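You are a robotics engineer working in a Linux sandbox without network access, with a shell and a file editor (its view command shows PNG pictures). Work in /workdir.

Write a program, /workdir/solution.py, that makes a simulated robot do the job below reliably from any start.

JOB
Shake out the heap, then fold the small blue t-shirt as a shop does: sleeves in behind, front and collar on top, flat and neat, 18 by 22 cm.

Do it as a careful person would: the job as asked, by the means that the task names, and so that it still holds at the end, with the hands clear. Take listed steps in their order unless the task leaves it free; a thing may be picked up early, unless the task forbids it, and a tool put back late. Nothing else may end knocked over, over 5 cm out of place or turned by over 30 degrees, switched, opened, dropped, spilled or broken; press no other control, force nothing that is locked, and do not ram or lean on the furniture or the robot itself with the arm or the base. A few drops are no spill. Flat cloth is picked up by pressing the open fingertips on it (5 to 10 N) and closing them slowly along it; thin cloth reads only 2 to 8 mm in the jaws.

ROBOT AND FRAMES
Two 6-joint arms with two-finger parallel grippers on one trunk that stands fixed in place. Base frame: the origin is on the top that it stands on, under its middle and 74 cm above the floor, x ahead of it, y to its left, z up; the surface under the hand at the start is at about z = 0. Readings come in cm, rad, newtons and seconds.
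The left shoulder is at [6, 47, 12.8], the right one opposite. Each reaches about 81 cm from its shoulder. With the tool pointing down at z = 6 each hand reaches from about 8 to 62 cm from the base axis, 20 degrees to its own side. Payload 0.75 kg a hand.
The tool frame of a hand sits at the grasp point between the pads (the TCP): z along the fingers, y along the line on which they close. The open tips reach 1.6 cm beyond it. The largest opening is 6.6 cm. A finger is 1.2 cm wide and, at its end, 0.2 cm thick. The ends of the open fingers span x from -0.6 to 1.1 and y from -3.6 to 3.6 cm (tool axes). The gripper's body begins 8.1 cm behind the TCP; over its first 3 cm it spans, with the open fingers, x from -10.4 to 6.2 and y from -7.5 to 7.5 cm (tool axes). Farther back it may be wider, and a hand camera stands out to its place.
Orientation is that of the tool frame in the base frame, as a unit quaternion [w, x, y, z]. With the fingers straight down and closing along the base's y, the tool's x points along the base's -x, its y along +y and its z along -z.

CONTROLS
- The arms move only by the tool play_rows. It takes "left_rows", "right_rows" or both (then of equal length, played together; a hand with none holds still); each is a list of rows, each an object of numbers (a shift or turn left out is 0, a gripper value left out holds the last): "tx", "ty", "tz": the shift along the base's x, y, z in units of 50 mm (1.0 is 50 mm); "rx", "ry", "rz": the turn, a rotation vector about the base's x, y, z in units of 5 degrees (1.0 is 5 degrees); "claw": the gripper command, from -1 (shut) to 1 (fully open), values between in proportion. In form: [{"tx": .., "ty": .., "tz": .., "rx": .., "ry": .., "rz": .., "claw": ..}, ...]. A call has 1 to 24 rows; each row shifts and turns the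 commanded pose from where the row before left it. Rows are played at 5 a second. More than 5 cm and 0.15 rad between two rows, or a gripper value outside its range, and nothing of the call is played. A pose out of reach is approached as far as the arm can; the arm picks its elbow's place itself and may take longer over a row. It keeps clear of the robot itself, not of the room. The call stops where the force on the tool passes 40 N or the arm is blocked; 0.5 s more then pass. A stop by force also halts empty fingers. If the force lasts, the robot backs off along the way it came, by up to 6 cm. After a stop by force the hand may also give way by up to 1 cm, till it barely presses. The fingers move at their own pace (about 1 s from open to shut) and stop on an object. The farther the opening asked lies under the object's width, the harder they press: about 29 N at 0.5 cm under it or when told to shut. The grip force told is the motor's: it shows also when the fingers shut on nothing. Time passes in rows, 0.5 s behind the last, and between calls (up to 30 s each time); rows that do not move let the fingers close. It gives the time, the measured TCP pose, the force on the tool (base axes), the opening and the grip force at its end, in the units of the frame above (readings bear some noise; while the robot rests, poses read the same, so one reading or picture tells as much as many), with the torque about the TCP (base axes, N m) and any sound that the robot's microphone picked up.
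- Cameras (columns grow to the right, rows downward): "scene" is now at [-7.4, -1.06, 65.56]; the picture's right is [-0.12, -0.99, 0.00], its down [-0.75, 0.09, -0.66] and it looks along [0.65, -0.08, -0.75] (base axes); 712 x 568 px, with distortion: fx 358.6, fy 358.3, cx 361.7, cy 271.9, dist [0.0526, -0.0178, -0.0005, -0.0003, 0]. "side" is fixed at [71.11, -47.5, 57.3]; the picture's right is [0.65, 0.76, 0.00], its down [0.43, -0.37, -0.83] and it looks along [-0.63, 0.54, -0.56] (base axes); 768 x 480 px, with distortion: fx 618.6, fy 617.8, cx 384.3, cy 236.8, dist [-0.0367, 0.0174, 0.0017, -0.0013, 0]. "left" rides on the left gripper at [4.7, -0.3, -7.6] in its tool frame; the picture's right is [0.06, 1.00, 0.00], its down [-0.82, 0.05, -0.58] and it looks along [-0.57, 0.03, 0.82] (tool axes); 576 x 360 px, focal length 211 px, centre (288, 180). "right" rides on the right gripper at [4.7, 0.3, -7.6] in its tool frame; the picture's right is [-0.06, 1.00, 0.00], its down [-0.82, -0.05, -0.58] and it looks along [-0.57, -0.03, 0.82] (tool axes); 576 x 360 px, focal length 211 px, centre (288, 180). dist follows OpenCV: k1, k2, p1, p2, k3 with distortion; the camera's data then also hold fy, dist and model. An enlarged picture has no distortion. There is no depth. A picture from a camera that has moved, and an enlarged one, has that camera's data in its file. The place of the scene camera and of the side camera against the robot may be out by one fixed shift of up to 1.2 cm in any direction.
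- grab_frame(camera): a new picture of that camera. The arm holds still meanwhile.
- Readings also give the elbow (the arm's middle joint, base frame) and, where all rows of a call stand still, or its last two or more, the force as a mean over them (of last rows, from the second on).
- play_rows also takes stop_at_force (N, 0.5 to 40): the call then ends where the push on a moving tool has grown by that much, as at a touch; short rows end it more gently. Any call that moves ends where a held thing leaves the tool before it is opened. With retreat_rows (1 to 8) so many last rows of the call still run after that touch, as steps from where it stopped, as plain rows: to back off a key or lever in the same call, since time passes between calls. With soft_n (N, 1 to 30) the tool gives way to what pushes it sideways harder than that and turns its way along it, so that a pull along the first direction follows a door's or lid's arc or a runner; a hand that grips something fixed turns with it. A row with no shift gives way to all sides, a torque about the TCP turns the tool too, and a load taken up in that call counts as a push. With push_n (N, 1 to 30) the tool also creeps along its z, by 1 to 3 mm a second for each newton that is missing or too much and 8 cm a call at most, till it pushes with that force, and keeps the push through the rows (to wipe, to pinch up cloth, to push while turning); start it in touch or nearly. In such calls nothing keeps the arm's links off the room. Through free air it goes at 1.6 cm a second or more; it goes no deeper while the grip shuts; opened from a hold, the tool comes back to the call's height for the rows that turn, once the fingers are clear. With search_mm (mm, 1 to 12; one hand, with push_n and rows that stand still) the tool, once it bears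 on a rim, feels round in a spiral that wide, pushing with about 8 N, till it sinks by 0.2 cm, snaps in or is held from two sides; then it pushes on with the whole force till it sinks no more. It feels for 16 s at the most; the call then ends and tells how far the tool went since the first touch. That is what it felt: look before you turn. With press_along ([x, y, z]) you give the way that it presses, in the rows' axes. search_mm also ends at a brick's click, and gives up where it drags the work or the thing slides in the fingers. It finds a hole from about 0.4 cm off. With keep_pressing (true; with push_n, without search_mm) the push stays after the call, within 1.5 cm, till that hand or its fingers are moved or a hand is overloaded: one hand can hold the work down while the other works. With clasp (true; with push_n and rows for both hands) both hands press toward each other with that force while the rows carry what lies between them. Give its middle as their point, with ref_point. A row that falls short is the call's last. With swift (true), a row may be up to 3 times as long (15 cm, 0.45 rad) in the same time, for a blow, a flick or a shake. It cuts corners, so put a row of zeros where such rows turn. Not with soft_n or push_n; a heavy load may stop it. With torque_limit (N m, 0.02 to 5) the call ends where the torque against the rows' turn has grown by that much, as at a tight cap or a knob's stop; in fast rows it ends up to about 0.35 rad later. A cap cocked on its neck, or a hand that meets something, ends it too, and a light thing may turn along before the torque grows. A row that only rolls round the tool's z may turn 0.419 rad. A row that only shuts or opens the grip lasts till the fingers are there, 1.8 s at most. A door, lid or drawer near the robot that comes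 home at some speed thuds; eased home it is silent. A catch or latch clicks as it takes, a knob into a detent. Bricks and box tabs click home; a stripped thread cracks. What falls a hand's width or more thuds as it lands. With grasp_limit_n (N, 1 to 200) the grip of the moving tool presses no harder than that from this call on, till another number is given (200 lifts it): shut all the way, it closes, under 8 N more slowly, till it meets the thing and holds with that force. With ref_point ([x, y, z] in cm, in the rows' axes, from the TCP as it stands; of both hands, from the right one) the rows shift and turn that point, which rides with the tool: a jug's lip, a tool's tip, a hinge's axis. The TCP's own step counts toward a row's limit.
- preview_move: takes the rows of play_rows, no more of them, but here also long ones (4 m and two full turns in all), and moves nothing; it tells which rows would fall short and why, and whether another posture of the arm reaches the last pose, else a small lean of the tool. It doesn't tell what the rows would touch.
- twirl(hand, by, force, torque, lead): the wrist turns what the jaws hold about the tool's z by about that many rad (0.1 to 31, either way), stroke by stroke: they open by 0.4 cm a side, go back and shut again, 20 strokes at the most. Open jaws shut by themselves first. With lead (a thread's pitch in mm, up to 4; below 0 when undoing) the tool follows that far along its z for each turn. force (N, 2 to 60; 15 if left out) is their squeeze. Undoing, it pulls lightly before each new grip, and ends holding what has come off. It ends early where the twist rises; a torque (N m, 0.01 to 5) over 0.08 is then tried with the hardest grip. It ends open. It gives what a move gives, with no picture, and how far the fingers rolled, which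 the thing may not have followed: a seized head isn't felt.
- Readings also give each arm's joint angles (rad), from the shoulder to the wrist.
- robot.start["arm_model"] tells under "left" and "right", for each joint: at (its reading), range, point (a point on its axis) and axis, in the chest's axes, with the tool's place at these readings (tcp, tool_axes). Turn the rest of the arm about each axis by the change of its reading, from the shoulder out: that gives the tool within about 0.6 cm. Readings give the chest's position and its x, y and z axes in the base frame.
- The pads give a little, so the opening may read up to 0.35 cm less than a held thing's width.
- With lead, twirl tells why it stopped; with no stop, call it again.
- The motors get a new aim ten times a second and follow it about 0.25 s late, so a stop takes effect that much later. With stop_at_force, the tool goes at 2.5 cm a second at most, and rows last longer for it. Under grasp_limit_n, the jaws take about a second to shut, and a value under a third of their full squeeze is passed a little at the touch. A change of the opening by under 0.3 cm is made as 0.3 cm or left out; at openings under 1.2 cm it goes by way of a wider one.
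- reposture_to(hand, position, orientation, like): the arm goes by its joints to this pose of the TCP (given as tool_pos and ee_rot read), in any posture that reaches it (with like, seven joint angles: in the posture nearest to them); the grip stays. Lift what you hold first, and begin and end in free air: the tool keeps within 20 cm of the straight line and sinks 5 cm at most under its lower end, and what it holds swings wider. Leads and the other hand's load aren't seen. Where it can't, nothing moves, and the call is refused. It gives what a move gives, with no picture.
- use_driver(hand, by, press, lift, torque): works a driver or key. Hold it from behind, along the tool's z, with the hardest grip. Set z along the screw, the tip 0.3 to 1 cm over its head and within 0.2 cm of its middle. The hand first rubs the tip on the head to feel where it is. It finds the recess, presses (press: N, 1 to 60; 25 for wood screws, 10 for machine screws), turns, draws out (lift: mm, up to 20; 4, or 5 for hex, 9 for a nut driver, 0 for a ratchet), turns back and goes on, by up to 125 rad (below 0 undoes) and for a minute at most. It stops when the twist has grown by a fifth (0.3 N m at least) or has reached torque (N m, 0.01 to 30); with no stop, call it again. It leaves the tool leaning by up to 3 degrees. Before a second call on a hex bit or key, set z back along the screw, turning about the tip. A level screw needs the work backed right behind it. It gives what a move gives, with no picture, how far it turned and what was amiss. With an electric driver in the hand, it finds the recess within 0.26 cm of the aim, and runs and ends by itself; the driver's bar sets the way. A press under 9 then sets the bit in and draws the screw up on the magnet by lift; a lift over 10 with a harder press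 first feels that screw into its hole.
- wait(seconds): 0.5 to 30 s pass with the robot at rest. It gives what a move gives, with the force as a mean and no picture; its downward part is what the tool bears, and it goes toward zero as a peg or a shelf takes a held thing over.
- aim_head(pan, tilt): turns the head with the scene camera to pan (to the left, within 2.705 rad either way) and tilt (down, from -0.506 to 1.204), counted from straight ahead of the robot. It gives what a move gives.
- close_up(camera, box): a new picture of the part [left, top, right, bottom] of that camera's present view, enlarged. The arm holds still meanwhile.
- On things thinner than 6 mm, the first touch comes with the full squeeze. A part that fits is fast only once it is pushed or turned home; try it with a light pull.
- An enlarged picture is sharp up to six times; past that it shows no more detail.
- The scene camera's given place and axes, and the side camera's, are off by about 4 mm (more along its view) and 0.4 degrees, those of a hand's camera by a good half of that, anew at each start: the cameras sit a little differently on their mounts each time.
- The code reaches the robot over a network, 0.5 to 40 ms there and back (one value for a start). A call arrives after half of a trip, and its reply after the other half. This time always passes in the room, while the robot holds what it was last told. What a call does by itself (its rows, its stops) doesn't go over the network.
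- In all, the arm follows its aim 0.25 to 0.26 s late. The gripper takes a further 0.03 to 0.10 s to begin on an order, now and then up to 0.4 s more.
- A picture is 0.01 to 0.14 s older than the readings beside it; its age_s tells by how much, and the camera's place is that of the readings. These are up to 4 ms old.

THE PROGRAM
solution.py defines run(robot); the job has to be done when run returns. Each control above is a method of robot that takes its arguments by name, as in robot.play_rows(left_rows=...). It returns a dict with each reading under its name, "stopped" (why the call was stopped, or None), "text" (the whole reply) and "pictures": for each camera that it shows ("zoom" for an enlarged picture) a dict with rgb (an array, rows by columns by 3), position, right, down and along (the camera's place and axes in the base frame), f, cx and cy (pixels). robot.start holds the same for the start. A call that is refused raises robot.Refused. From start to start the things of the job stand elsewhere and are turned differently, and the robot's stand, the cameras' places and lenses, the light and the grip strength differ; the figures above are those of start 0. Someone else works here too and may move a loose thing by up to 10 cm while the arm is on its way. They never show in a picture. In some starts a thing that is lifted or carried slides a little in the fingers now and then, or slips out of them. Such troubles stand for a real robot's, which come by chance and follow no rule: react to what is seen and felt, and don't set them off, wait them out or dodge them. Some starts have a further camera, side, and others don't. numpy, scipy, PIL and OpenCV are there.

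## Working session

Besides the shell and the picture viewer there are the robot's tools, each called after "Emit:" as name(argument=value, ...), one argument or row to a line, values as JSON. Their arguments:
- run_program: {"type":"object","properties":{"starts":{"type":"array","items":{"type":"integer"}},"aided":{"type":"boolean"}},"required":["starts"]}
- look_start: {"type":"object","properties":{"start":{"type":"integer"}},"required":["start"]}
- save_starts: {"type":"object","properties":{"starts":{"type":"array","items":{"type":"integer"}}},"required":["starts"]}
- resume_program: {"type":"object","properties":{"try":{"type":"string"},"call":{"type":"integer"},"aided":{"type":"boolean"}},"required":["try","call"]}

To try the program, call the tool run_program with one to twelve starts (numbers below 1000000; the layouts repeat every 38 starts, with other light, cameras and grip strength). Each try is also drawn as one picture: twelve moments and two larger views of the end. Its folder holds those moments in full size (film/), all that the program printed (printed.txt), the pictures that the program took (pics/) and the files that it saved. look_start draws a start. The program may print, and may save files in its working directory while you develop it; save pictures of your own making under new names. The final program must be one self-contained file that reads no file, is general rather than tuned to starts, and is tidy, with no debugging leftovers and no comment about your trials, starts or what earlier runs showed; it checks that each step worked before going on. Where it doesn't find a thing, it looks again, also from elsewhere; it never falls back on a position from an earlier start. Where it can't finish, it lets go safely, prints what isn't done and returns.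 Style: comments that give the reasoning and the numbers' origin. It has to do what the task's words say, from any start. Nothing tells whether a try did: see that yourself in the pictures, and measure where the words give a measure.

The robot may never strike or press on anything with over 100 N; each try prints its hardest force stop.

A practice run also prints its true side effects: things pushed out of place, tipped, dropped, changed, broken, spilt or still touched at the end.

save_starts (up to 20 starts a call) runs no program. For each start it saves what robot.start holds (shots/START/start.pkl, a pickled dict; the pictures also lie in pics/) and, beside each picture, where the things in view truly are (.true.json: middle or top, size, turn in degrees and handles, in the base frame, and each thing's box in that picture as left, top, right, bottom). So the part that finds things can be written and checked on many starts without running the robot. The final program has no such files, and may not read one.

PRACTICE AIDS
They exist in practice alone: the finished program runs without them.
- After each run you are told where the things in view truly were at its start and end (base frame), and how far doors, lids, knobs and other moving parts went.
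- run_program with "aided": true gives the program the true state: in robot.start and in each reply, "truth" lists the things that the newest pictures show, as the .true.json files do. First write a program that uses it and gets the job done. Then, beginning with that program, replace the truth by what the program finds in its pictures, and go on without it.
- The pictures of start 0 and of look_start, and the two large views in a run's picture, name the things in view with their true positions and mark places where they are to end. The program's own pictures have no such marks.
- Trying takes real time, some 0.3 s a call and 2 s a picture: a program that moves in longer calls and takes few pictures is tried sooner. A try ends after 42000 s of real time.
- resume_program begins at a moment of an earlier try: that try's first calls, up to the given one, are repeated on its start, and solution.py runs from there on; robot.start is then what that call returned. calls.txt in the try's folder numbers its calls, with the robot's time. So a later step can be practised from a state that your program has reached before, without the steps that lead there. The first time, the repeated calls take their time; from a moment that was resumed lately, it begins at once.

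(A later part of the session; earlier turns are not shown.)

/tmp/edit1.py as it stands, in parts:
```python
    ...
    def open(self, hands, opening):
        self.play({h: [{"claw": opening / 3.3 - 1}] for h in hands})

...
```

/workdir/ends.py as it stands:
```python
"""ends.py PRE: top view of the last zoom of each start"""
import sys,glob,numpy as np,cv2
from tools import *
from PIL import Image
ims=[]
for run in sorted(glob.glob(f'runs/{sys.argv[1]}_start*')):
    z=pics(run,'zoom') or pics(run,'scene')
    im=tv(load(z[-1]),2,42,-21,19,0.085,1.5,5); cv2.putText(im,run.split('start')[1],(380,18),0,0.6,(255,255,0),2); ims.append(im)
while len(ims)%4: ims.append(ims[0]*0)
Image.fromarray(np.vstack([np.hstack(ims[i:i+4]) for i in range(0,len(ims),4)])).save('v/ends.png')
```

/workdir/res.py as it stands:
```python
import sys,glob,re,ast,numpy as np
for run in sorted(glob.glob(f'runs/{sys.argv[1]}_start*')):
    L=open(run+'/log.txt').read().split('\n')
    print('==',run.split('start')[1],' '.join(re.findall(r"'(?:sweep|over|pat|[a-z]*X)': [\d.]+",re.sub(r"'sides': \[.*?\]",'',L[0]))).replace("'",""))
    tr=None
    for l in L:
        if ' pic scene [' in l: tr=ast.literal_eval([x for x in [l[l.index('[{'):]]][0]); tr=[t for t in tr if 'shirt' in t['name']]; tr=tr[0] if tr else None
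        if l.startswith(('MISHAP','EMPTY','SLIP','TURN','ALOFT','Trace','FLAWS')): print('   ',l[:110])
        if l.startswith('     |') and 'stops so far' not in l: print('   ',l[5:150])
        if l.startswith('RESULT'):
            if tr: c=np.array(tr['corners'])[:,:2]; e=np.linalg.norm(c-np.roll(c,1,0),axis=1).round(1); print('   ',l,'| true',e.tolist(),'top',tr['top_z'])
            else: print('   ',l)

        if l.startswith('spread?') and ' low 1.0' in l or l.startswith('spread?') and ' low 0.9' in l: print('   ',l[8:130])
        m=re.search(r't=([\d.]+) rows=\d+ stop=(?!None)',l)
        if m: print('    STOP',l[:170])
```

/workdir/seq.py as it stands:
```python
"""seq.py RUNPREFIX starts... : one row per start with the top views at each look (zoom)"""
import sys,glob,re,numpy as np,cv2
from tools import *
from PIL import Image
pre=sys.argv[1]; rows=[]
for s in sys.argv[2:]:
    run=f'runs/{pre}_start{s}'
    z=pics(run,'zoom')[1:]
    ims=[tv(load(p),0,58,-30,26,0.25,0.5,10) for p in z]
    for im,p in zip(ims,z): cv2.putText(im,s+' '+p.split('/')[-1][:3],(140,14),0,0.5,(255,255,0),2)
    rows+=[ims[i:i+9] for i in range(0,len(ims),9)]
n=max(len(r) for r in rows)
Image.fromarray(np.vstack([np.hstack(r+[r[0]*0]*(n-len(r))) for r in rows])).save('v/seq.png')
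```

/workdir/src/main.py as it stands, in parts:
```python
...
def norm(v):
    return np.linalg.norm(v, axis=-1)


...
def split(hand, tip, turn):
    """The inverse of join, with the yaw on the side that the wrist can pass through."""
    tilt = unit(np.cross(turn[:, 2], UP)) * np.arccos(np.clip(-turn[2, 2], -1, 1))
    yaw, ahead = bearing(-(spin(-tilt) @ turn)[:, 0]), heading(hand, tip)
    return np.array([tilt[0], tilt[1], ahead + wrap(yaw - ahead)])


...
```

```bash
cd /workdir && python3 res.py 019 2>&1 | cut -c1-190; python3 ends.py 019
```

```text
== 1000 
    [10.18, -1.55, 0.0] -3.14 width 31.82 length 44.44 low 1.0 high 1.0 sleeves [24.61, 20.94]
    RESULT 17.71 22.51 fill 0.97 fish 34.6 post 10.09
    FLAWS []
== 1001 
    TURN
    [9.99, -0.94, 0.0] 1.37 width 32.44 length 43.93 low 1.0 high 1.0 sleeves [20.51, 24.48]
    RESULT 18.84 23.7 fill 0.95 fish 33.36 post 6.65
    FLAWS ['it measures 18.8 by 23.7 cm']
    TURN
    [11.01, -3.38, 0.0] 0.78 width 31.65 length 43.14 low 1.0 high 1.0 sleeves [24.96, 19.71]
    RESULT 17.51 22.1 fill 0.95 fish 33.76 post 8.83
    FLAWS []
== 1002 
    TURN
    [11.26, -5.95, 0.0] 8.47 width 30.91 length 42.78 low 1.0 high 1.0 sleeves [24.15, 20.85]
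    EMPTY ['right']
    RESULT 18.31 22.44 fill 0.98 fish 35.0 post 8.44
    FLAWS []
== 1003 
    [11.74, -0.27, 0.0] -7.75 width 31.66 length 43.48 low 1.0 high 1.0 sleeves [24.21, 24.05]
    RESULT 19.42 22.43 fill 0.96 fish 34.88 post 10.29
    FLAWS []
== 1004 
    [11.2, -2.03, 0.0] -0.33 width 31.67 length 44.37 low 1.0 high 1.0 sleeves [23.81, 23.58]
    RESULT 19.04 22.37 fill 0.96 fish 34.8 post 10.21
    FLAWS []
== 1005 
    [6.57, 1.11, 0.0] -3.51 width 32.09 length 44.54 low 1.0 high 1.0 sleeves [25.57, 18.89]
    EMPTY ['right']
    RESULT 18.35 21.45 fill 0.97 fish 27.64 post 10.69
    FLAWS []
== 1006 
    TURN
    [9.99, -1.95, 0.0] -3.87 width 31.29 length 44.71 low 1.0 high 1.0 sleeves [21.75, 17.19]
    RESULT 18.41 23.23 fill 0.95 fish 34.92 post 8.92
    FLAWS []
== 1007 
    [11.88, -2.3, 0.0] -7.15 width 32.0 length 43.44 low 1.0 high 1.0 sleeves [25.41, 23.68]
    RESULT 18.06 21.55 fill 0.97 fish 36.84 post 11.02
    FLAWS []
== 1008 
    [10.33, -4.15, 0.0] 1.17 width 31.05 length 43.8 low 1.0 high 1.0 sleeves [19.21, 24.13]
    STOP   [106] t=133.2 rows=1 stop=stopped in row 1 (right hand): the force on the tool passed its limit at 51 N (the readings are from after the stop); the commanded pose is no
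    | stopped in row 1 (right hand): the force on the tool passed its limit at 51 N (the readings are from after the stop); the commanded pose is now
    RESULT 19.29 21.73 fill 0.96 fish 35.56 post 8.91
    FLAWS []
== 1009 
    [10.57, -2.99, 0.0] 3.33 width 31.4 length 44.42 low 1.0 high 1.0 sleeves [24.34, 23.57]
    RESULT 20.28 22.19 fill 0.94 fish 34.32 post 10.45
    FLAWS ['it measures 20.3 by 22.2 cm']
    TURN
    [10.35, -0.29, 0.0] -2.8 width 31.8 length 42.72 low 1.0 high 1.0 sleeves [24.83, 20.44]
    RESULT 17.41 22.09 fill 0.98 fish 32.72 post 9.3
    FLAWS []
== 1010 
    [6.39, 1.1, 0.0] -1.78 width 32.2 length 29.55 low 1.0 high 1.0 sleeves [18.58, 18.41]
    MISHAP the side did not stay folded
    MISHAP the cloth is not where it was expected
    MISHAP the shirt shows no free end
    ALOFT
    TURN
    [5.38, 2.13, 0.0] -4.13 width 31.57 length 31.73 low 1.0 high 1.0 sleeves [16.62, 17.56]
    MISHAP the side did not stay folded
    [6.0, -0.81, 0.0] -0.37 width 26.38 length 29.91 low 0.92 high 0.99 sleeves [15.4, 16.2]
    [5.6, -0.43, 0.0] 0.33 width 27.11 length 30.49 low 0.96 high 0.99 sleeves [15.46, 16.14]
    [5.64, -2.46, 0.0] 0.87 width 27.21 length 30.47 low 0.95 high 0.98 sleeves [14.42, 16.59]
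    [6.55, -5.7, 0.0] 10.19 width 28.87 length 33.51 low 0.99 high 1.0 sleeves [16.84, 17.77]
    EMPTY ['right']
    EMPTY ['right']
    EMPTY ['right']
    MISHAP the shoulders were not caught
    TURN
    EMPTY ['left']
    EMPTY ['left']
    EMPTY ['left']
    MISHAP the hem was not found
    ALOFT
== 1011 
    EMPTY ['left']
    [9.06, 12.51, 0.0] -26.24 width 26.89 length 43.21 low 0.91 high 1.0 sleeves [19.92, 19.74]
    MISHAP the cloth is not where it was expected
    [9.05, 12.5, 0.0] -26.25 width 26.9 length 43.21 low 0.91 high 1.0 sleeves [19.93, 19.72]
    [7.36, 9.29, 0.0] -18.83 width 30.97 length 42.89 low 1.0 high 1.0 sleeves [23.68, 23.04]
    [6.33, -5.62, 0.0] 11.05 width 29.1 length 42.83 low 0.95 high 1.0 sleeves [22.24, 20.73]
    MISHAP the cloth is not where it was expected
    [6.32, -5.6, 0.0] 11.02 width 29.11 length 42.83 low 0.95 high 1.0 sleeves [22.25, 20.73]
    [6.82, 1.38, 0.0] -5.47 width 31.77 length 44.12 low 1.0 high 1.0 sleeves [24.94, 20.51]
    RESULT 21.09 21.25 fill 0.96 fish 35.0 post 10.83
    FLAWS ['it measures 21.1 by 21.2 cm']
    [6.79, 1.25, 0.0] -1.83 width 30.41 length 44.54 low 1.0 high 1.0 sleeves [21.56, 24.26]
    RESULT 18.88 21.79 fill 0.97 fish 34.0 post 11.54
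    FLAWS []
```

View /workdir/v/ends.png

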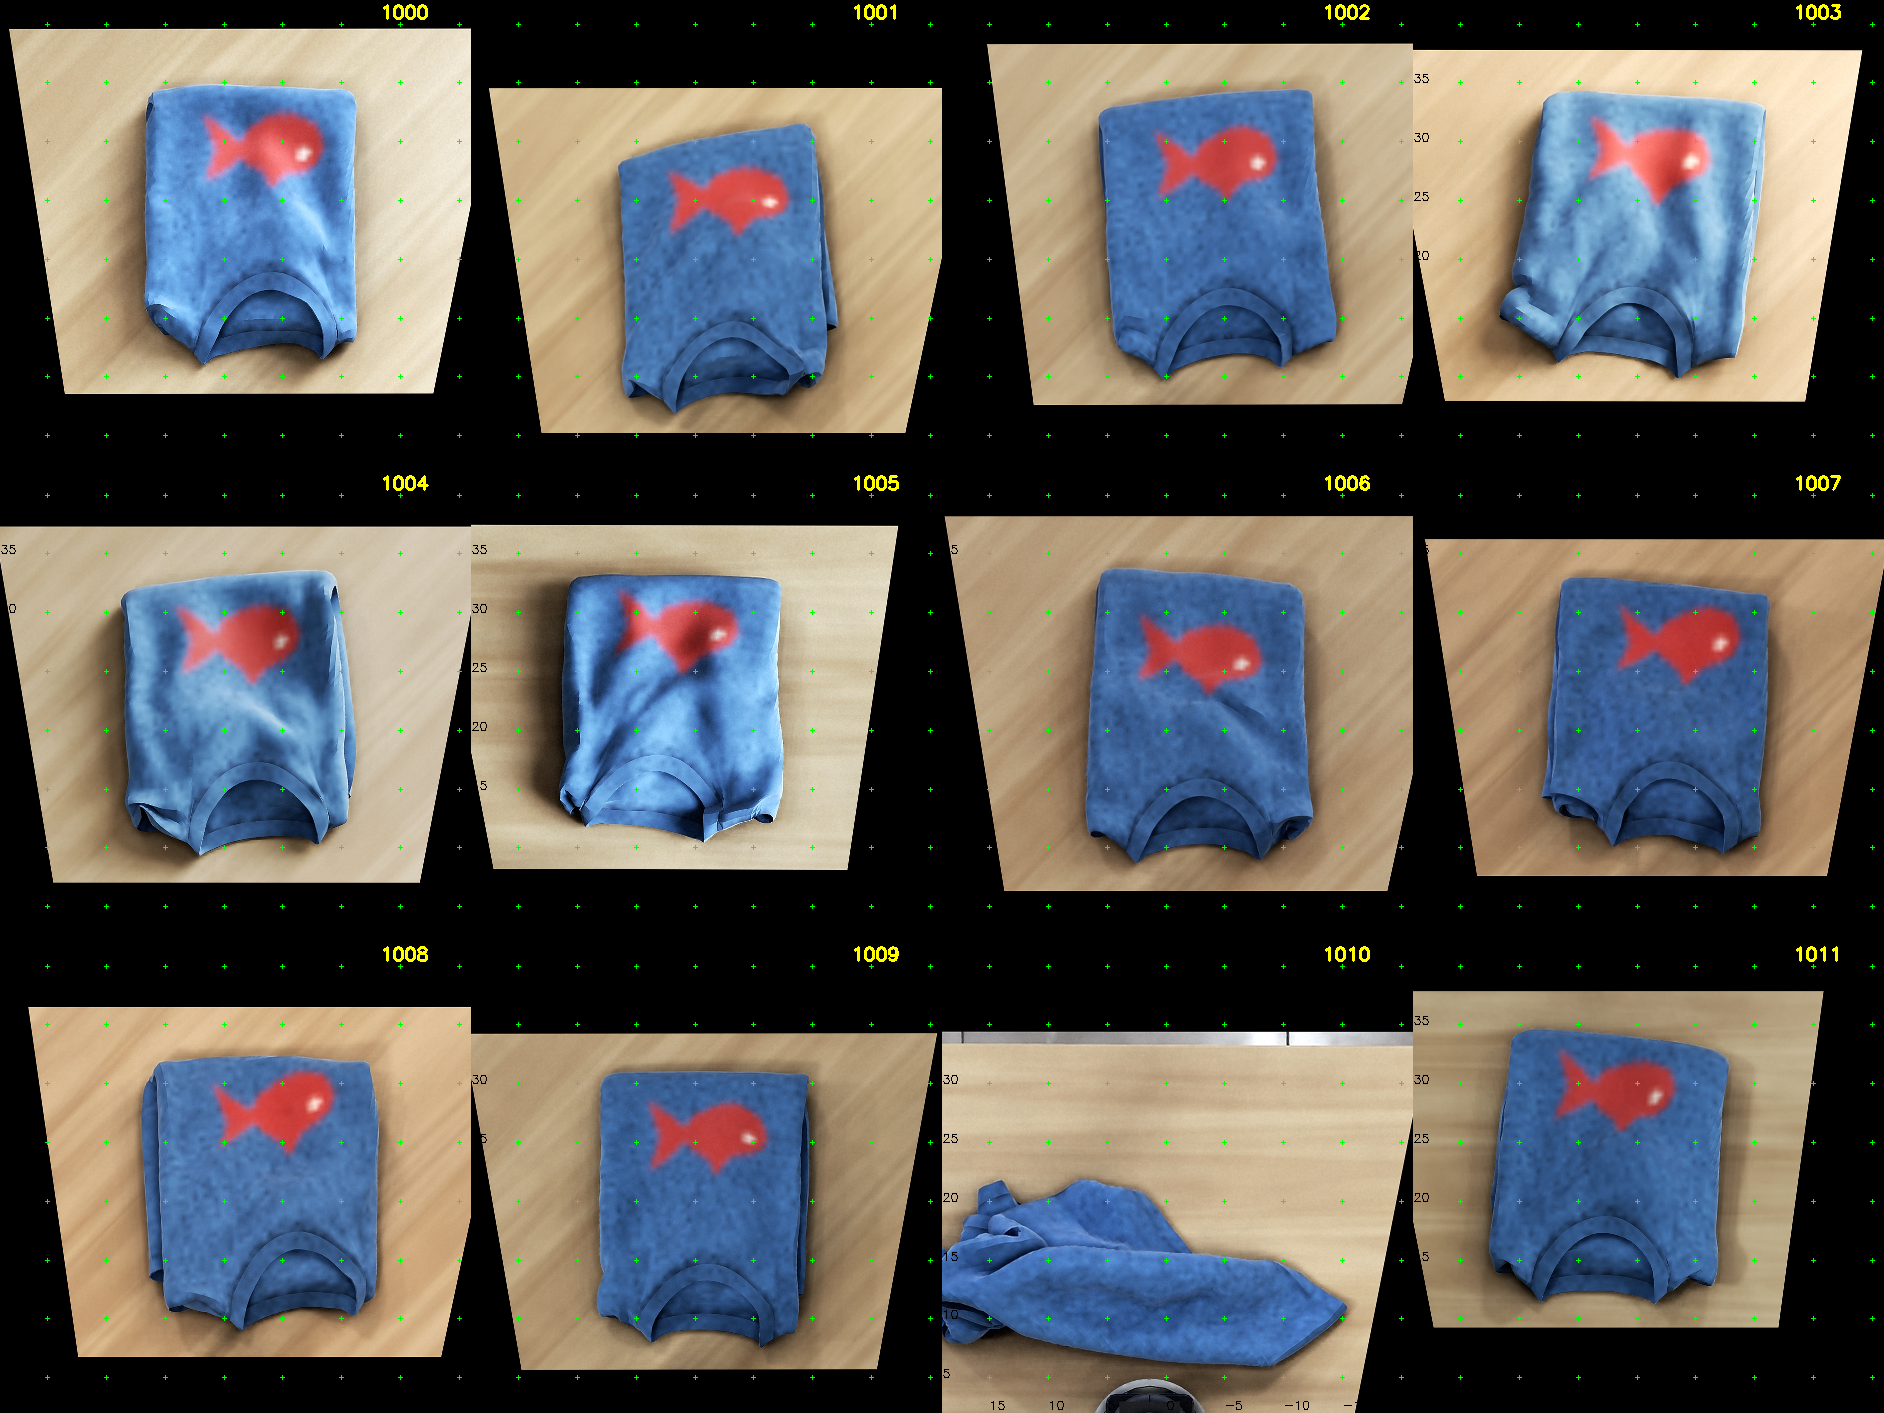

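```bash
cd /workdir; grep -v "pic " runs/019_start1008/log.txt | sed -n '/^side done/,$p' | tail -42 | head -30 | cut -c1-260; echo; grep "^==\|^regrasp\|^EMPTY\|^MISHAP\|^TURN\|^ALOFT\|^SLIP\|^spread\|^hang\|^place" runs/019_start1011/log.txt | uniq | cut -c1-130 | grep -v "^place" | head -70; python3 seq.py 019 1010 1011
```

```text
  to [12.18, 4.22, 3.05] [11.15, -10.44, 1.46]
  [105] t=132.3 rows=17 stop=None L [12.1, 4.2, 3.2] F[2.1, -2.4, 0.5] w0.32 g17.0 R [11.5, -10.5, 1.4] F[-0.1, -2.9, 13.0] w0.2 g17.0
  [106] t=133.2 rows=1 stop=stopped in row 1 (right hand): the force on the tool passed its limit at 51 N (the readings are from after the stop); the commanded pose is now the measured one L [12.1, 4.2, 3.1] F[1.0, -0.1, -0.1] w3.02 g0.1 R [12.3, -10.9, 2.2] F
     | stops so far: 1, the hardest at 51 N
     | stopped in row 1 (right hand): the force on the tool passed its limit at 51 N (the readings are from after the stop); the commanded pose is now the measured one
  to [27.0, 35.0, 19.0] [27.0, -35.0, 19.0]
  [107] t=136.3 rows=13 stop=None L [26.9, 34.8, 19.5] F[-2.8, 1.9, -2.3] w3.02 g0.0 R [26.5, -34.7, 18.9] F[-2.2, -1.4, -1.6] w2.06 g0.0
     | stops so far: 1, the hardest at 51 N
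place [11.0, -4.0, 0.0] 9.33 bias [-0.6, 0.0, 0.0]
look area 408.04 fish 38.72
BEFORE 18.98 21.66
  to [25.51, -3.2, 1.8]
  [110] t=138.7 rows=8 stop=None R [25.7, -3.6, 1.9] F[1.1, -0.1, 1.6] w4.96 g0.0
     | stops so far: 1, the hardest at 51 N
  [111] t=140.4 rows=6 stop=None R [25.7, -3.4, 0.6] F[-0.1, 0.0, 7.7] w4.93 g0.1
     | stops so far: 1, the hardest at 51 N
  to [25.74, -3.39, 8.61]
  [112] t=141.5 rows=3 stop=None R [25.5, -3.9, 5.6] F[-0.4, -0.2, -1.4] w4.96 g0.0
     | stops so far: 1, the hardest at 51 N
  to [27.1, 2.77, 1.8] [26.93, -9.22, 1.8]
  [113] t=144.0 rows=8 stop=None L [26.9, 2.6, 2.0] F[0.5, -0.6, 3.5] w5.02 g0.0 R [27.1, -8.9, 4.4] F[1.1, 0.6, 2.6] w4.96 g0.2
     | stops so far: 1, the hardest at 51 N
  [114] t=145.7 rows=6 stop=None L [27.0, 2.4, 1.7] F[0.6, 2.4, 9.7] w5.02 g0.3 R [27.0, -8.9, 2.4] F[1.6, 0.7, 1.8] w4.96 g0.0
     | stops so far: 1, the hardest at 51 N
  to [26.96, 2.42, 9.71] [27.03, -8.88, 10.37]
  [115] t=146.9 rows=3 stop=None L [26.6, 3.2, 6.6] F[-0.7, 0.5, -3.6] w5.02 g0.1 R [26.7, -9.3, 8.7] F[-0.8, -0.5, -3.0] w4.96 g0.1
     | stops so far: 1, the hardest at 51 N
  to [18.6, 2.89, 1.8] [18.43, -9.11, 1.8]
  [116] t=148.5 rows=4 stop=None L [19.0, 2.3, 4.3] F[-0.6, -0.7, 2.1] w5.02 g0.1 R [18.7, -8.7, 3.6] F[0.2, 0.1, 0.9] w4.96 g0.0
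     | stops so far: 1, the hardest at 51 N

spread? [15.78, -29.62, 0.0] -3.27 width 17.05 length 17.27 low 0.51 high 0.21 sleeves [12.87, 10.01]
== tips
EMPTY ['left']
hang span 18.93 sag 3.4 length 40.6 aside 4.9 fish False square False
hang span 19.1 sag 3.4 length 40.4 aside 5.0 fish False square False
hang span 22.15 sag 2.0 length 38.0 aside 2.8 fish False square False
== hem
hang span 26.31 sag 1.8 length 48.8 aside 2.2 fish True square True
hang span 28.9 sag -0.4 length 46.2 aside 21.8 fish True square True
spread? [9.06, 12.51, 0.0] -26.24 width 26.89 length 43.21 low 0.91 high 1.0 sleeves [19.92, 19.74]
MISHAP the cloth is not where it was expected
spread? [9.05, 12.5, 0.0] -26.25 width 26.9 length 43.21 low 0.91 high 1.0 sleeves [19.93, 19.72]
== tips
hang span 39.13 sag 2.0 length 23.0 aside -9.53 fish False square False
regrasp right [26.6, -11.03, 0.0]
hang span 34.81 sag 3.8 length 32.2 aside -14.4 fish False square False
regrasp right [24.9, -10.91, 0.0]
hang span 32.08 sag 3.2 length 28.8 aside -16.2 fish False square False
regrasp left [16.28, 6.17, 0.0]
hang span 22.1 sag 10.2 length 41.4 aside -8.6 fish False square True
hang span 30.46 sag 8.0 length 37.4 aside -9.9 fish False square False
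hang span 36.73 sag 6.0 length 36.8 aside -12.0 fish False square False
regrasp right [36.34, -11.06, 0.0]
hang span 40.74 sag 2.8 length 39.0 aside 13.8 fish False square False
== hem
hang span 27.1 sag 3.0 length 42.4 aside 4.0 fish True square True
hang span 28.48 sag 1.6 length 44.0 aside 3.0 fish True square True
spread? [7.36, 9.29, 0.0] -18.83 width 30.97 length 42.89 low 1.0 high 1.0 sleeves [23.68, 23.04]
== hem
hang span 26.25 sag 2.2 length 36.6 aside 0.7 fish True square True
hang span 28.48 sag -0.2 length 37.0 aside 0.5 fish True square True
spread? [6.33, -5.62, 0.0] 11.05 width 29.1 length 42.83 low 0.95 high 1.0 sleeves [22.24, 20.73]
MISHAP the cloth is not where it was expected
spread? [6.32, -5.6, 0.0] 11.02 width 29.11 length 42.83 low 0.95 high 1.0 sleeves [22.25, 20.73]
== tips
hang span 42.65 sag 1.2 length 29.2 aside -11.2 fish False square False
regrasp right [26.65, -8.11, 0.0]
hang span 34.03 sag 4.6 length 34.6 aside -13.5 fish False square False
hang span 34.37 sag 4.2 length 34.0 aside -13.5 fish False square False
hang span 36.18 sag 2.4 length 34.0 aside -13.8 fish False square False
regrasp right [29.13, -9.7, 0.0]
hang span 34.44 sag 4.2 length 33.6 aside -11.0 fish False square False
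hang span 34.54 sag 4.0 length 33.8 aside -10.8 fish False square False
hang span 36.41 sag 3.4 length 35.0 aside -11.0 fish False square False
regrasp left [21.3, -6.9, 0.0]
hang span 16.29 sag 1.0 length 46.6 aside -6.36 fish True square True
regrasp left [37.91, 8.19, 0.0]
hang span 35.24 sag 4.8 length 28.4 aside -16.1 fish False square False
hang span 36.46 sag 4.0 length 27.2 aside -15.3 fish False square False
regrasp right [23.86, -10.88, 0.0]
hang span 34.22 sag 3.2 length 35.4 aside -19.7 fish False square False
regrasp right [25.16, -15.42, 0.0]
hang span 36.25 sag 2.6 length 29.2 aside -13.7 fish False square False
regrasp left [16.59, 9.16, 0.0]
hang span 27.22 sag 11.6 length 41.0 aside -1.1 fish False square True
hang span 38.26 sag 9.2 length 37.8 aside -2.3 fish False square False
hang span 43.28 sag 5.8 length 35.0 aside -6.0 fish False square False
regrasp right [33.53, -10.07, 0.0]
hang span 41.38 sag 4.0 length 38.2 aside 12.1 fish False square False
== hem
hang span 29.31 sag 1.2 length 42.8 aside 3.4 fish True square True
spread? [6.82, 1.38, 0.0] -5.47 width 31.77 length 44.12 low 1.0 high 1.0 sleeves [24.94, 20.51]
== fold
spread? [12.34, 1.29, 0.0] -4.94 width 21.04 length 21.48 low 0.74 high 0.1 sleeves [11.03, 10.88]
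== tips
hang span 21.61 sag -0.0 length 19.6 aside 5.0 fish True square False
regrasp left [21.58, 9.86, 0.0]
hang span 24.52 sag 8.4 length 22.2 aside 0.2 fish False square False
hang span 29.6 sag 7.2 length 22.8 aside -1.9 fish False square False
hang span 34.56 sag 5.8 length 23.2 aside -1.8 fish False square False
```

View /workdir/v/seq.png

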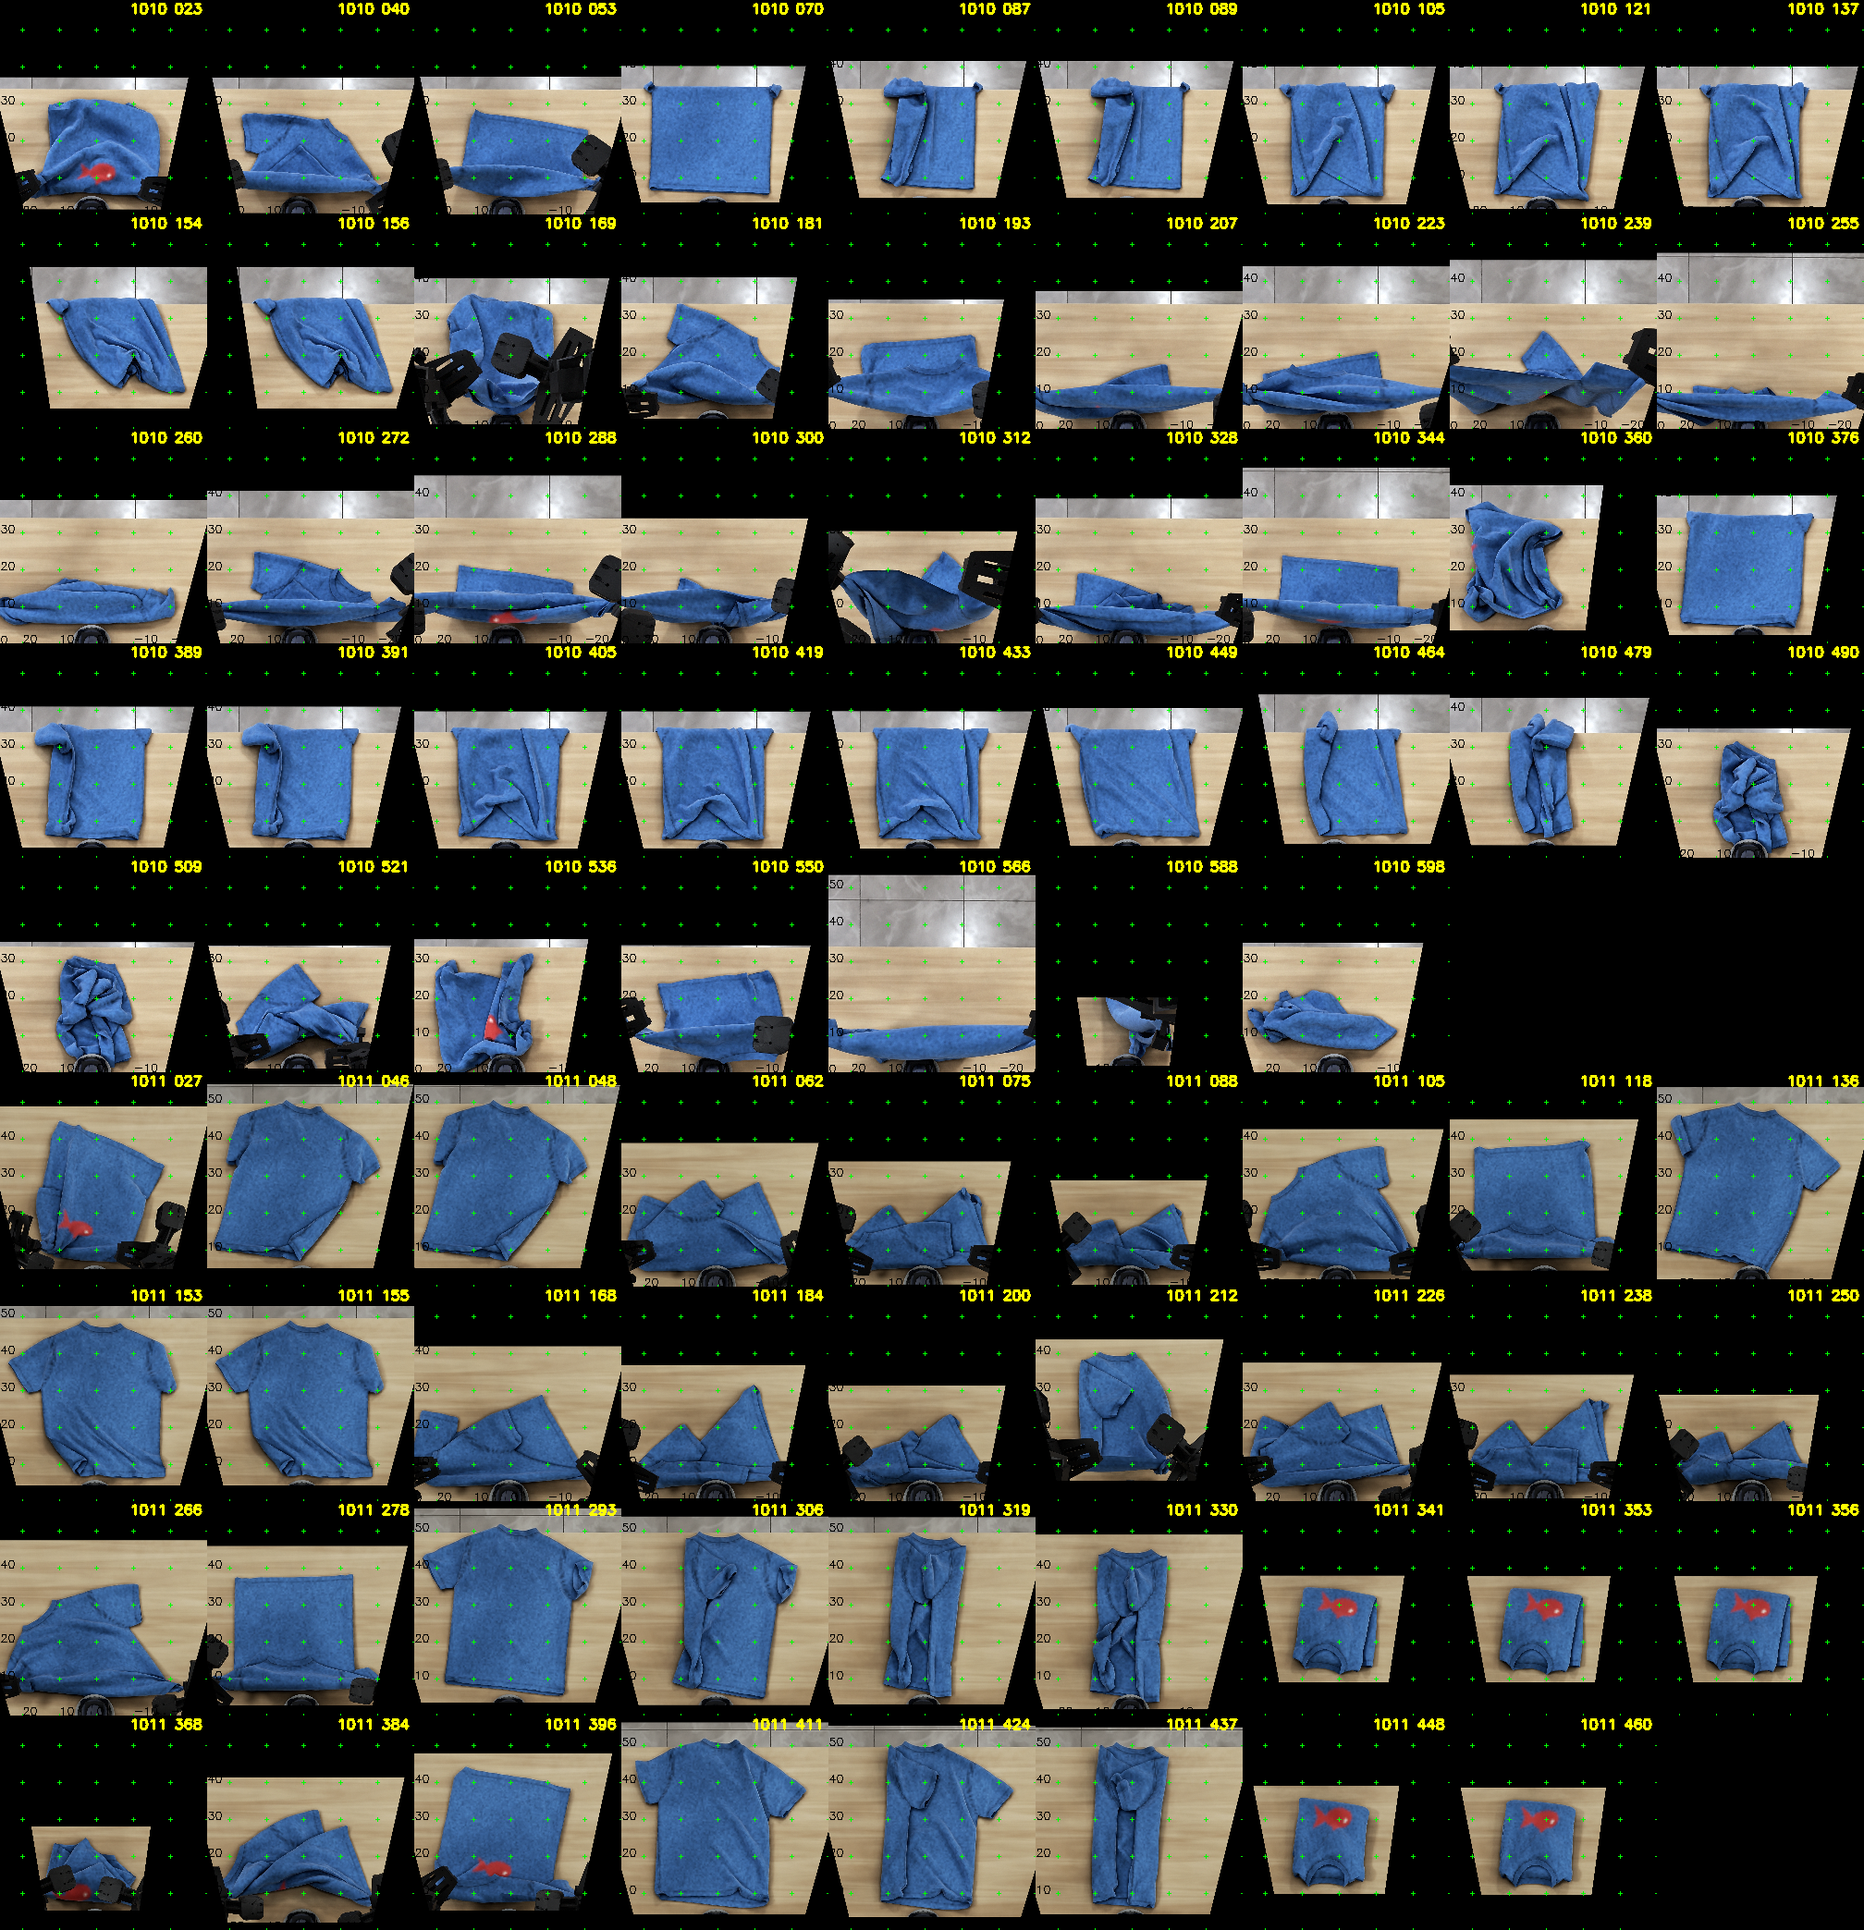

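```bash
cd /workdir && grep -v "pic \|^place\|^look" runs/019_start1011/log.txt | awk '/^== hem/{p=1} p{print} /^spread/{p=0}' | grep -v "realign\|^  to" | cut -c1-175 | head -56; grep "^place" runs/019_start1011/log.txt | tail -1; grep -v "pic " runs/019_start1008/log.txt | grep -B9 "^  to \[12.18" | cut -c1-200
```

```text
== hem
  [25] t=37.1 rows=1 stop=None L [7.7, 12.1, 5.2] F[0.8, -0.5, 2.0] w3.0 g0.0 R [8.2, -10.6, 3.9] F[0.4, -1.2, 1.0] w2.98 g0.1
pinch {'right': [32.9, -16.5], 'left': [44.0, 8.9]} cost 0
  turns {'right': [0.0, -0.0, 67.0], 'left': [0.0, -0.0, -113.0]}
  [26] t=40.1 rows=12 stop=None R [32.6, -17.0, 3.9] F[0.8, 0.3, 1.5] w3.28 g0.1 L [43.5, 8.9, 3.9] F[-0.1, -0.7, 1.8] w3.3 g0.0
  [30] t=41.4 rows=3 stop=None R [33.2, -17.0, 0.7] F[-0.2, 0.2, 1.5] w3.28 g0.0 L [44.1, 7.9, 0.6] F[0.8, -1.0, 1.2] w3.3 g0.1
  [31] t=44.8 rows=5 stop=None R [33.2, -17.1, 0.2] F[-0.4, 0.2, 4.7] w0.2 g16.7 L [43.9, 7.9, 0.2] F[-2.1, 2.3, 3.4] w0.21 g17.2
  [32] t=49.1 rows=13 stop=None L [26.5, 13.2, 47.3] F[-0.3, 4.5, -6.1] w0.2 g17.3 R [26.0, -13.1, 47.1] F[-0.3, -3.6, -6.5] w0.18 g16.5
hang span 26.31 sag 1.8 length 48.8 aside 2.2 fish True square True
  [35] t=51.7 rows=2 stop=None L [26.0, 14.4, 46.0] F[0.5, -5.4, 4.8] w0.2 g17.5 R [26.0, -14.5, 46.2] F[-1.1, 4.7, 5.3] w0.18 g16.6
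hang span 28.9 sag -0.4 length 46.2 aside 21.8 fish True square True
  [37] t=55.3 rows=14 stop=None L [7.8, 16.3, 2.6] F[-0.9, -3.5, 1.2] w0.21 g17.0 R [8.1, -16.7, 2.5] F[0.8, 2.5, 1.4] w0.18 g16.9
  [38] t=56.4 rows=1 stop=None L [7.6, 16.4, 2.4] F[0.2, 0.1, 1.9] w3.01 g0.0 R [7.8, -16.7, 2.3] F[0.0, -0.4, 1.7] w2.98 g0.1
  [39] t=58.6 rows=8 stop=None L [26.7, 35.0, 18.4] F[-2.4, 1.4, -2.9] w3.01 g0.0 R [26.7, -35.0, 18.6] F[-1.9, -1.5, -2.1] w2.98 g0.0
spread? [9.06, 12.51, 0.0] -26.24 width 26.89 length 43.21 low 0.91 high 1.0 sleeves [19.92, 19.74]
== hem
  [108] t=147.7 rows=1 stop=None L [7.9, 21.1, 4.7] F[0.2, -0.7, 1.8] w3.0 g0.0 R [8.0, -21.0, 4.4] F[0.2, 0.5, 1.5] w3.0 g0.1
pinch {'right': [38.0, -10.8], 'left': [36.8, 17.4]} cost 0
  turns {'right': [0.0, -0.0, 92.0], 'left': [0.0, -0.0, -88.0]}
  [109] t=150.2 rows=10 stop=None R [37.7, -10.8, 4.2] F[0.6, 0.3, 1.5] w3.29 g0.0 L [36.6, 17.2, 4.2] F[-0.4, -0.7, 2.7] w3.29 g0.2
  [113] t=151.5 rows=3 stop=None R [37.4, -10.6, 0.5] F[1.6, 0.1, 1.7] w3.29 g0.1 L [36.9, 17.2, 0.5] F[1.0, -0.5, 1.8] w3.29 g0.1
  [114] t=155.8 rows=5 stop=None R [37.2, -10.5, 0.2] F[-1.0, -1.0, 10.9] w0.27 g17.2 L [36.6, 17.1, 0.1] F[-1.6, 0.0, 8.8] w0.22 g17.9
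  [115] t=159.2 rows=12 stop=None L [26.5, 13.7, 46.6] F[-0.4, 3.8, -5.4] w0.21 g17.9 R [26.1, -13.4, 46.0] F[0.1, -4.6, -5.1] w0.25 g16.9
hang span 27.1 sag 3.0 length 42.4 aside 4.0 fish True square True
  [118] t=161.9 rows=2 stop=None L [26.0, 14.3, 46.2] F[0.0, -0.3, -2.2] w0.21 g16.9 R [26.1, -14.2, 46.5] F[0.7, 5.0, 4.6] w0.25 g16.9
hang span 28.48 sag 1.6 length 44.0 aside 3.0 fish True square True
  [120] t=165.4 rows=14 stop=None L [7.8, 16.3, 2.8] F[0.5, -4.9, 1.3] w0.21 g17.4 R [8.3, -16.7, 2.7] F[0.2, 3.5, 0.8] w0.25 g16.8
  [121] t=167.1 rows=1 stop=None L [7.8, 16.6, 2.5] F[0.3, 0.0, 0.5] w3.01 g0.0 R [8.3, -16.7, 2.6] F[0.2, -1.1, -0.2] w3.05 g0.1
  [122] t=169.2 rows=8 stop=None L [26.8, 35.1, 18.8] F[-1.1, 2.5, -1.3] w3.01 g0.1 R [26.0, -35.0, 18.4] F[-1.5, -1.3, -1.8] w3.05 g0.1
spread? [7.36, 9.29, 0.0] -18.83 width 30.97 length 42.89 low 1.0 high 1.0 sleeves [23.68, 23.04]
== hem
pinch {'left': [10.5, 22.3], 'right': [4.5, -3.1]} cost 0
  turns {'left': [0.0, -0.0, -88.0], 'right': [13.0, 25.0, -28.0]}
  [125] t=171.6 rows=8 stop=None L [10.7, 21.8, 4.3] F[0.0, -0.1, 0.3] w3.3 g0.1 R [6.2, -5.3, 4.4] F[0.8, 0.0, 1.4] w3.05 g0.1
  [129] t=174.1 rows=9 stop=None L [10.5, 21.1, 0.7] F[0.2, 0.1, 3.2] w3.3 g0.1 R [5.2, -4.7, 0.4] F[0.4, 1.4, 2.0] w3.05 g0.0
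  [130] t=177.5 rows=5 stop=None L [10.7, 21.0, 0.2] F[0.2, 2.4, 9.8] w0.29 g18.0 R [5.2, -4.4, 0.1] F[1.7, 1.5, 8.8] w0.22 g17.3
  [131] t=181.2 rows=13 stop=None L [25.7, 13.4, 46.0] F[-0.2, 4.1, -3.9] w0.28 g17.3 R [25.0, -12.9, 46.3] F[-1.2, -4.8, -5.4] w0.21 g16.8
hang span 26.25 sag 2.2 length 36.6 aside 0.7 fish True square True
  [134] t=183.5 rows=1 stop=None L [25.5, 14.1, 46.2] F[0.4, -6.0, 5.5] w0.28 g17.5 R [25.6, -14.3, 46.3] F[0.1, 5.3, 4.8] w0.21 g16.8
hang span 28.48 sag -0.2 length 37.0 aside 0.5 fish True square True
  [136] t=187.1 rows=14 stop=None L [7.4, 16.0, 3.1] F[-1.3, -6.6, 1.5] w0.28 g17.6 R [7.8, -16.4, 2.7] F[0.2, 6.6, 1.7] w0.22 g17.0
  [137] t=188.6 rows=1 stop=None L [7.3, 16.3, 2.7] F[-1.0, -0.2, 1.2] w2.98 g0.0 R [7.7, -16.4, 2.6] F[-0.2, 0.0, -0.4] w3.02 g0.0
  [138] t=190.8 rows=8 stop=None L [26.7, 35.2, 18.4] F[-1.7, 0.4, -2.0] w2.98 g0.1 R [26.7, -35.3, 18.4] F[-1.8, -2.5, -2.3] w3.02 g0.1
spread? [6.33, -5.62, 0.0] 11.05 width 29.1 length 42.83 low 0.95 high 1.0 sleeves [22.24, 20.73]
== hem
  [265] t=349.0 rows=1 stop=None L [7.5, 21.5, 3.9] F[1.4, -0.5, 1.4] w2.98 g0.1 R [7.5, -21.4, 4.1] F[-0.6, 0.5, 2.1] w2.95 g0.1
pinch {'right': [37.0, -12.2], 'left': [36.4, 16.6]} cost 0
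  turns {'right': [0.0, -0.0, 91.0], 'left': [0.0, -0.0, -89.0]}
  [266] t=351.8 rows=11 stop=None R [36.7, -12.2, 3.8] F[1.1, 0.4, 1.4] w3.25 g0.1 L [36.1, 16.6, 3.7] F[-0.8, -1.1, 0.8] w3.28 g0.1
  [270] t=353.0 rows=3 stop=None R [37.4, -12.4, 0.7] F[0.7, 0.8, 1.7] w3.25 g0.0 L [36.6, 16.6, 0.8] F[1.2, -0.2, 1.9] w3.28 g0.0
  [271] t=357.5 rows=5 stop=None R [37.2, -12.2, 0.1] F[-2.2, 0.6, 8.8] w0.27 g16.6 L [36.5, 16.6, 0.1] F[-1.5, 0.7, 9.8] w0.22 g18.0
  [272] t=360.9 rows=12 stop=None L [25.8, 14.6, 46.5] F[-1.3, 4.3, -5.1] w0.2 g16.4 R [26.0, -14.7, 46.5] F[-0.9, -3.4, -5.0] w0.25 g16.9
hang span 29.31 sag 1.2 length 42.8 aside 3.4 fish True square True
  [275] t=366.1 rows=14 stop=None L [7.8, 15.0, 1.4] F[2.0, 2.6, 1.0] w0.2 g15.6 R [7.6, -14.9, 1.5] F[0.6, -1.5, 0.4] w0.25 g16.9
  [276] t=367.2 rows=1 stop=None L [7.6, 15.1, 1.2] F[0.6, 1.7, 0.5] w3.0 g0.0 R [7.4, -14.8, 1.3] F[1.3, -1.9, 0.6] w3.05 g0.0
  [277] t=369.9 rows=11 stop=None L [26.4, 34.4, 19.0] F[-2.3, 1.4, -0.7] w3.0 g0.1 R [26.4, -34.8, 18.9] F[-2.1, -1.3, -1.5] w3.05 g0.1
place [5.5, 0.0, 0.0] 122.61 bias [-0.28, -0.6, 0.0]
  turns {'left': [-20.0, -0.0, -89.0], 'right': [23.0, -6.0, 76.0]}
  to [49.93, 4.78, 4.0] [50.61, -9.36, 4.0]
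  [99] t=122.8 rows=7 stop=None L [50.2, 5.0, 4.8] F[1.2, -0.6, 1.8] w4.21 g0.0 R [49.9, -9.7, 4.1] F[0.5, 1.0, 0.8] w4.15 g0.0
realign left [49.93, 4.78, 0.0] [-0.2, 0.0, 0.0] 0.91
realign right [50.67, -8.82, 0.0] [-1.0, -0.2, 0.0] 0.9
  to [49.73, 4.78, 0.7] [49.61, -9.56, 0.7]
  [103] t=124.3 rows=4 stop=None L [50.0, 4.8, 1.2] F[-0.5, 0.7, 4.6] w4.21 g0.2 R [49.8, -9.7, 0.9] F[0.6, -0.1, 1.0] w4.15 g0.0
  [104] t=128.3 rows=5 stop=None L [49.9, 4.4, 1.1] F[0.0, -0.1, 6.4] w0.32 g18.0 R [49.8, -9.6, -0.5] F[-2.2, -3.6, 9.5] w0.2 g17.2
across: length 43.03 spots [[38.3, 6.21], [38.83, -7.04]] part 0.6 pull 4.73 hem [9.83, -2.65, 0.0]
  to [12.18, 4.22, 3.05] [11.15, -10.44, 1.46]
```

```bash
cd /workdir && cat > t_snap.py <<'EOF'
import glob,re,ast,numpy as np
out=[]
def tips(l): 
    d=dict((k,np.array(ast.literal_eval(t))) for k,t in re.findall(r'([LR]) (\[.*?\])',l)); return d
def forces(l): return dict((k,np.array(ast.literal_eval(t))) for k,t in re.findall(r'([LR]) \[.*?\] F(\[.*?\])',l))
for f in sorted(glob.glob('runs/01[2-9]_start*/log.txt')):
    L=[l for l in open(f).read().split('\n') if 'pic ' not in l and not l.startswith(('  to','     |','realign','look'))]
    place=None
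    for i,l in enumerate(L):
        if l.startswith('place'): place=np.array(ast.literal_eval(re.search(r'\[.*?\]',l).group()))
        if l.startswith('hang span') and i+4<len(L) and 'rows=' in L[i+1] and 'rows=1 ' in L[i+2]:
            t=tips(L[i+1])
            if len(t)<2 or t['L'][2]>4 or abs(t['L'][0]-t['R'][0])>3: continue
            sp=[x for x in L[i+3:i+7] if x.startswith('spread?')]
            j=i
            while j>0 and not ('rows=' in L[j] and len(tips(L[j]))==2 and tips(L[j])['L'][2]<1.5): j-=1
            p=tips(L[j]); pin=np.linalg.norm(p['L']-p['R']) if len(p)==2 else np.nan
            F=forces(L[i+1]); end=t['L'][1]-t['R'][1]; mid=(t['L']+t['R'])/2
            if sp:
                o=np.array(ast.literal_eval(re.search(r'\[.*?\]',sp[0]).group())); w=sp[0].split('] ')[1].split()
                out.append((pin,float(l.split()[2]),end,end-pin,(F['R'][1]-F['L'][1])/2,mid[2],o[1]-mid[1],float(w[0]),float(w[2]),float(w[6]),f[5:18]))
            else: out.append((pin,float(l.split()[2]),end,end-pin,(F['R'][1]-F['L'][1])/2,mid[2],np.nan,np.nan,np.nan,np.nan,f[5:18]))
out.sort(key=lambda o:o[4])
print(len(out),'pinched hang end stretch tension z | dy angle width low')
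for o in out[::6]+out[-22:]: print(*['%6.1f'%x for x in o[:9]],'%.2f'%o[9],o[10])
EOF
python3 t_snap.py
```

```text
109 pinched hang end stretch tension z | dy angle width low
  28.9   29.3   30.2    1.3   -3.3    1.6    0.7   -4.9   30.4 1.00 016_start333/
  25.2   24.7   27.0    1.8   -2.6    1.6   -0.6    0.1   29.8 1.00 017_start341/
  24.8   24.5   26.2    1.4   -2.3    1.7   -0.8    0.0   24.2 0.85 019_start1010
  30.3   29.9   32.0    1.7   -1.9    1.5    0.6   -2.4   31.9 1.00 018_start458/
  30.6   30.5   31.9    1.3   -1.6    1.5   -0.6   -4.0   31.1 1.00 017_start402/
  26.8   26.6   28.1    1.3   -0.8    1.6   -2.0    0.9   27.2 0.95 019_start1010
  29.2   28.7   30.6    1.4    0.3    1.8   -0.2    4.1   31.6 1.00 012_start193/
  28.4   28.1   29.5    1.1    0.6    1.4    0.7    1.2   32.1 1.00 012_start198/
  28.9   29.0   29.5    0.6    0.8    1.8    0.5   -1.7   31.2 1.00 012_start219/
  30.4   30.4   31.1    0.7    1.1    1.9    1.1    1.5   31.6 1.00 013_start279/
  28.3   28.4   28.6    0.3    1.2    2.0    1.0    2.2   31.9 1.00 012_start198/
  29.9   29.7   30.3    0.4    1.4    2.0   -0.0   -1.6   31.9 1.00 013_start271/
  28.8   28.6   33.5    4.7    1.7    2.7    9.1  -17.0   30.8 1.00 017_start359/
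  26.7   29.6   31.7    5.0    1.9    1.9    1.0   -0.3   31.5 1.00 018_start421/
  16.6   29.0   33.2   16.6    2.3    2.3    2.2   -4.1   31.6 1.00 019_start1010
  28.0   30.2   31.7    3.7    3.2    2.0    3.6   -7.8   31.7 1.00 019_start1003
  27.6   28.5   33.0    5.4    4.2    2.8    9.5  -18.8   31.0 1.00 019_start1011
  24.8   28.7   32.6    7.8    6.1    2.5    4.1  -13.9   31.1 1.00 017_start359/
  23.5   27.7   33.4    9.9   15.2    3.3  -17.0   32.1   20.7 0.68 019_start1010
  27.2   28.9   33.0    5.8    3.0    2.5   12.7  -26.2   26.9 0.91 019_start1011
  25.8   29.0   33.2    7.4    3.1    2.5    nan    nan    nan nan 018_start417/
  24.9   30.0   31.2    6.3    3.2    1.9    1.7   -0.7   32.0 1.00 017_start363/
  28.0   30.2   31.7    3.7    3.2    2.0    3.6   -7.8   31.7 1.00 019_start1003
  28.7   28.6   33.0    4.3    3.5    2.6   -0.2   -1.2   30.1 0.97 018_start403/
  26.3   29.8   32.3    6.0    3.8    2.4    1.6    1.4   32.4 1.00 019_start1001
  28.4   29.5   32.3    3.9    3.9    2.5   -2.1    2.2   31.1 1.00 016_start316/
  27.9   30.2   31.6    3.7    4.0    2.1   -2.9    8.6   31.2 1.00 016_start312/
  28.9   29.9   32.1    3.2    4.1    2.2    6.3  -12.4   31.1 1.00 016_start314/
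  27.6   28.5   33.0    5.4    4.2    2.8    9.5  -18.8   31.0 1.00 019_start1011
  27.6   28.8   32.8    5.2    4.4    2.5   14.7  -28.9   24.5 0.85 016_start321/
  27.1   29.2   31.9    4.8    4.9    2.5   -3.3    8.5   30.9 1.00 019_start1002
  27.5   30.4   31.6    4.1    5.2    2.0    6.3   -8.7   31.4 1.00 017_start363/
  27.7   29.9   31.9    4.2    5.6    2.8   -1.8    1.2   31.1 1.00 019_start1008
  27.8   29.8   32.2    4.4    6.0    3.2    6.4  -10.3   30.9 1.00 012_start207/
  24.8   28.7   32.6    7.8    6.1    2.5    4.1  -13.9   31.1 1.00 017_start359/
  24.6   29.9   34.5    9.9    6.2    3.1  -14.4   31.0   23.3 0.84 012_start207/
  26.7   29.2   31.5    4.8    6.5    2.2    2.9   -2.8   31.8 1.00 019_start1009
  20.9   28.4   32.9   12.0    6.6    2.7    6.7  -14.1   25.9 0.90 017_start359/
  26.0   28.5   32.4    6.4    6.6    2.9   -5.4   11.1   29.1 0.95 019_start1011
  21.0   28.5   31.9   10.9    9.7    2.5   10.8  -26.7   22.3 0.76 017_start359/
  23.5   27.7   33.4    9.9   15.2    3.3  -17.0   32.1   20.7 0.68 019_start1010
```

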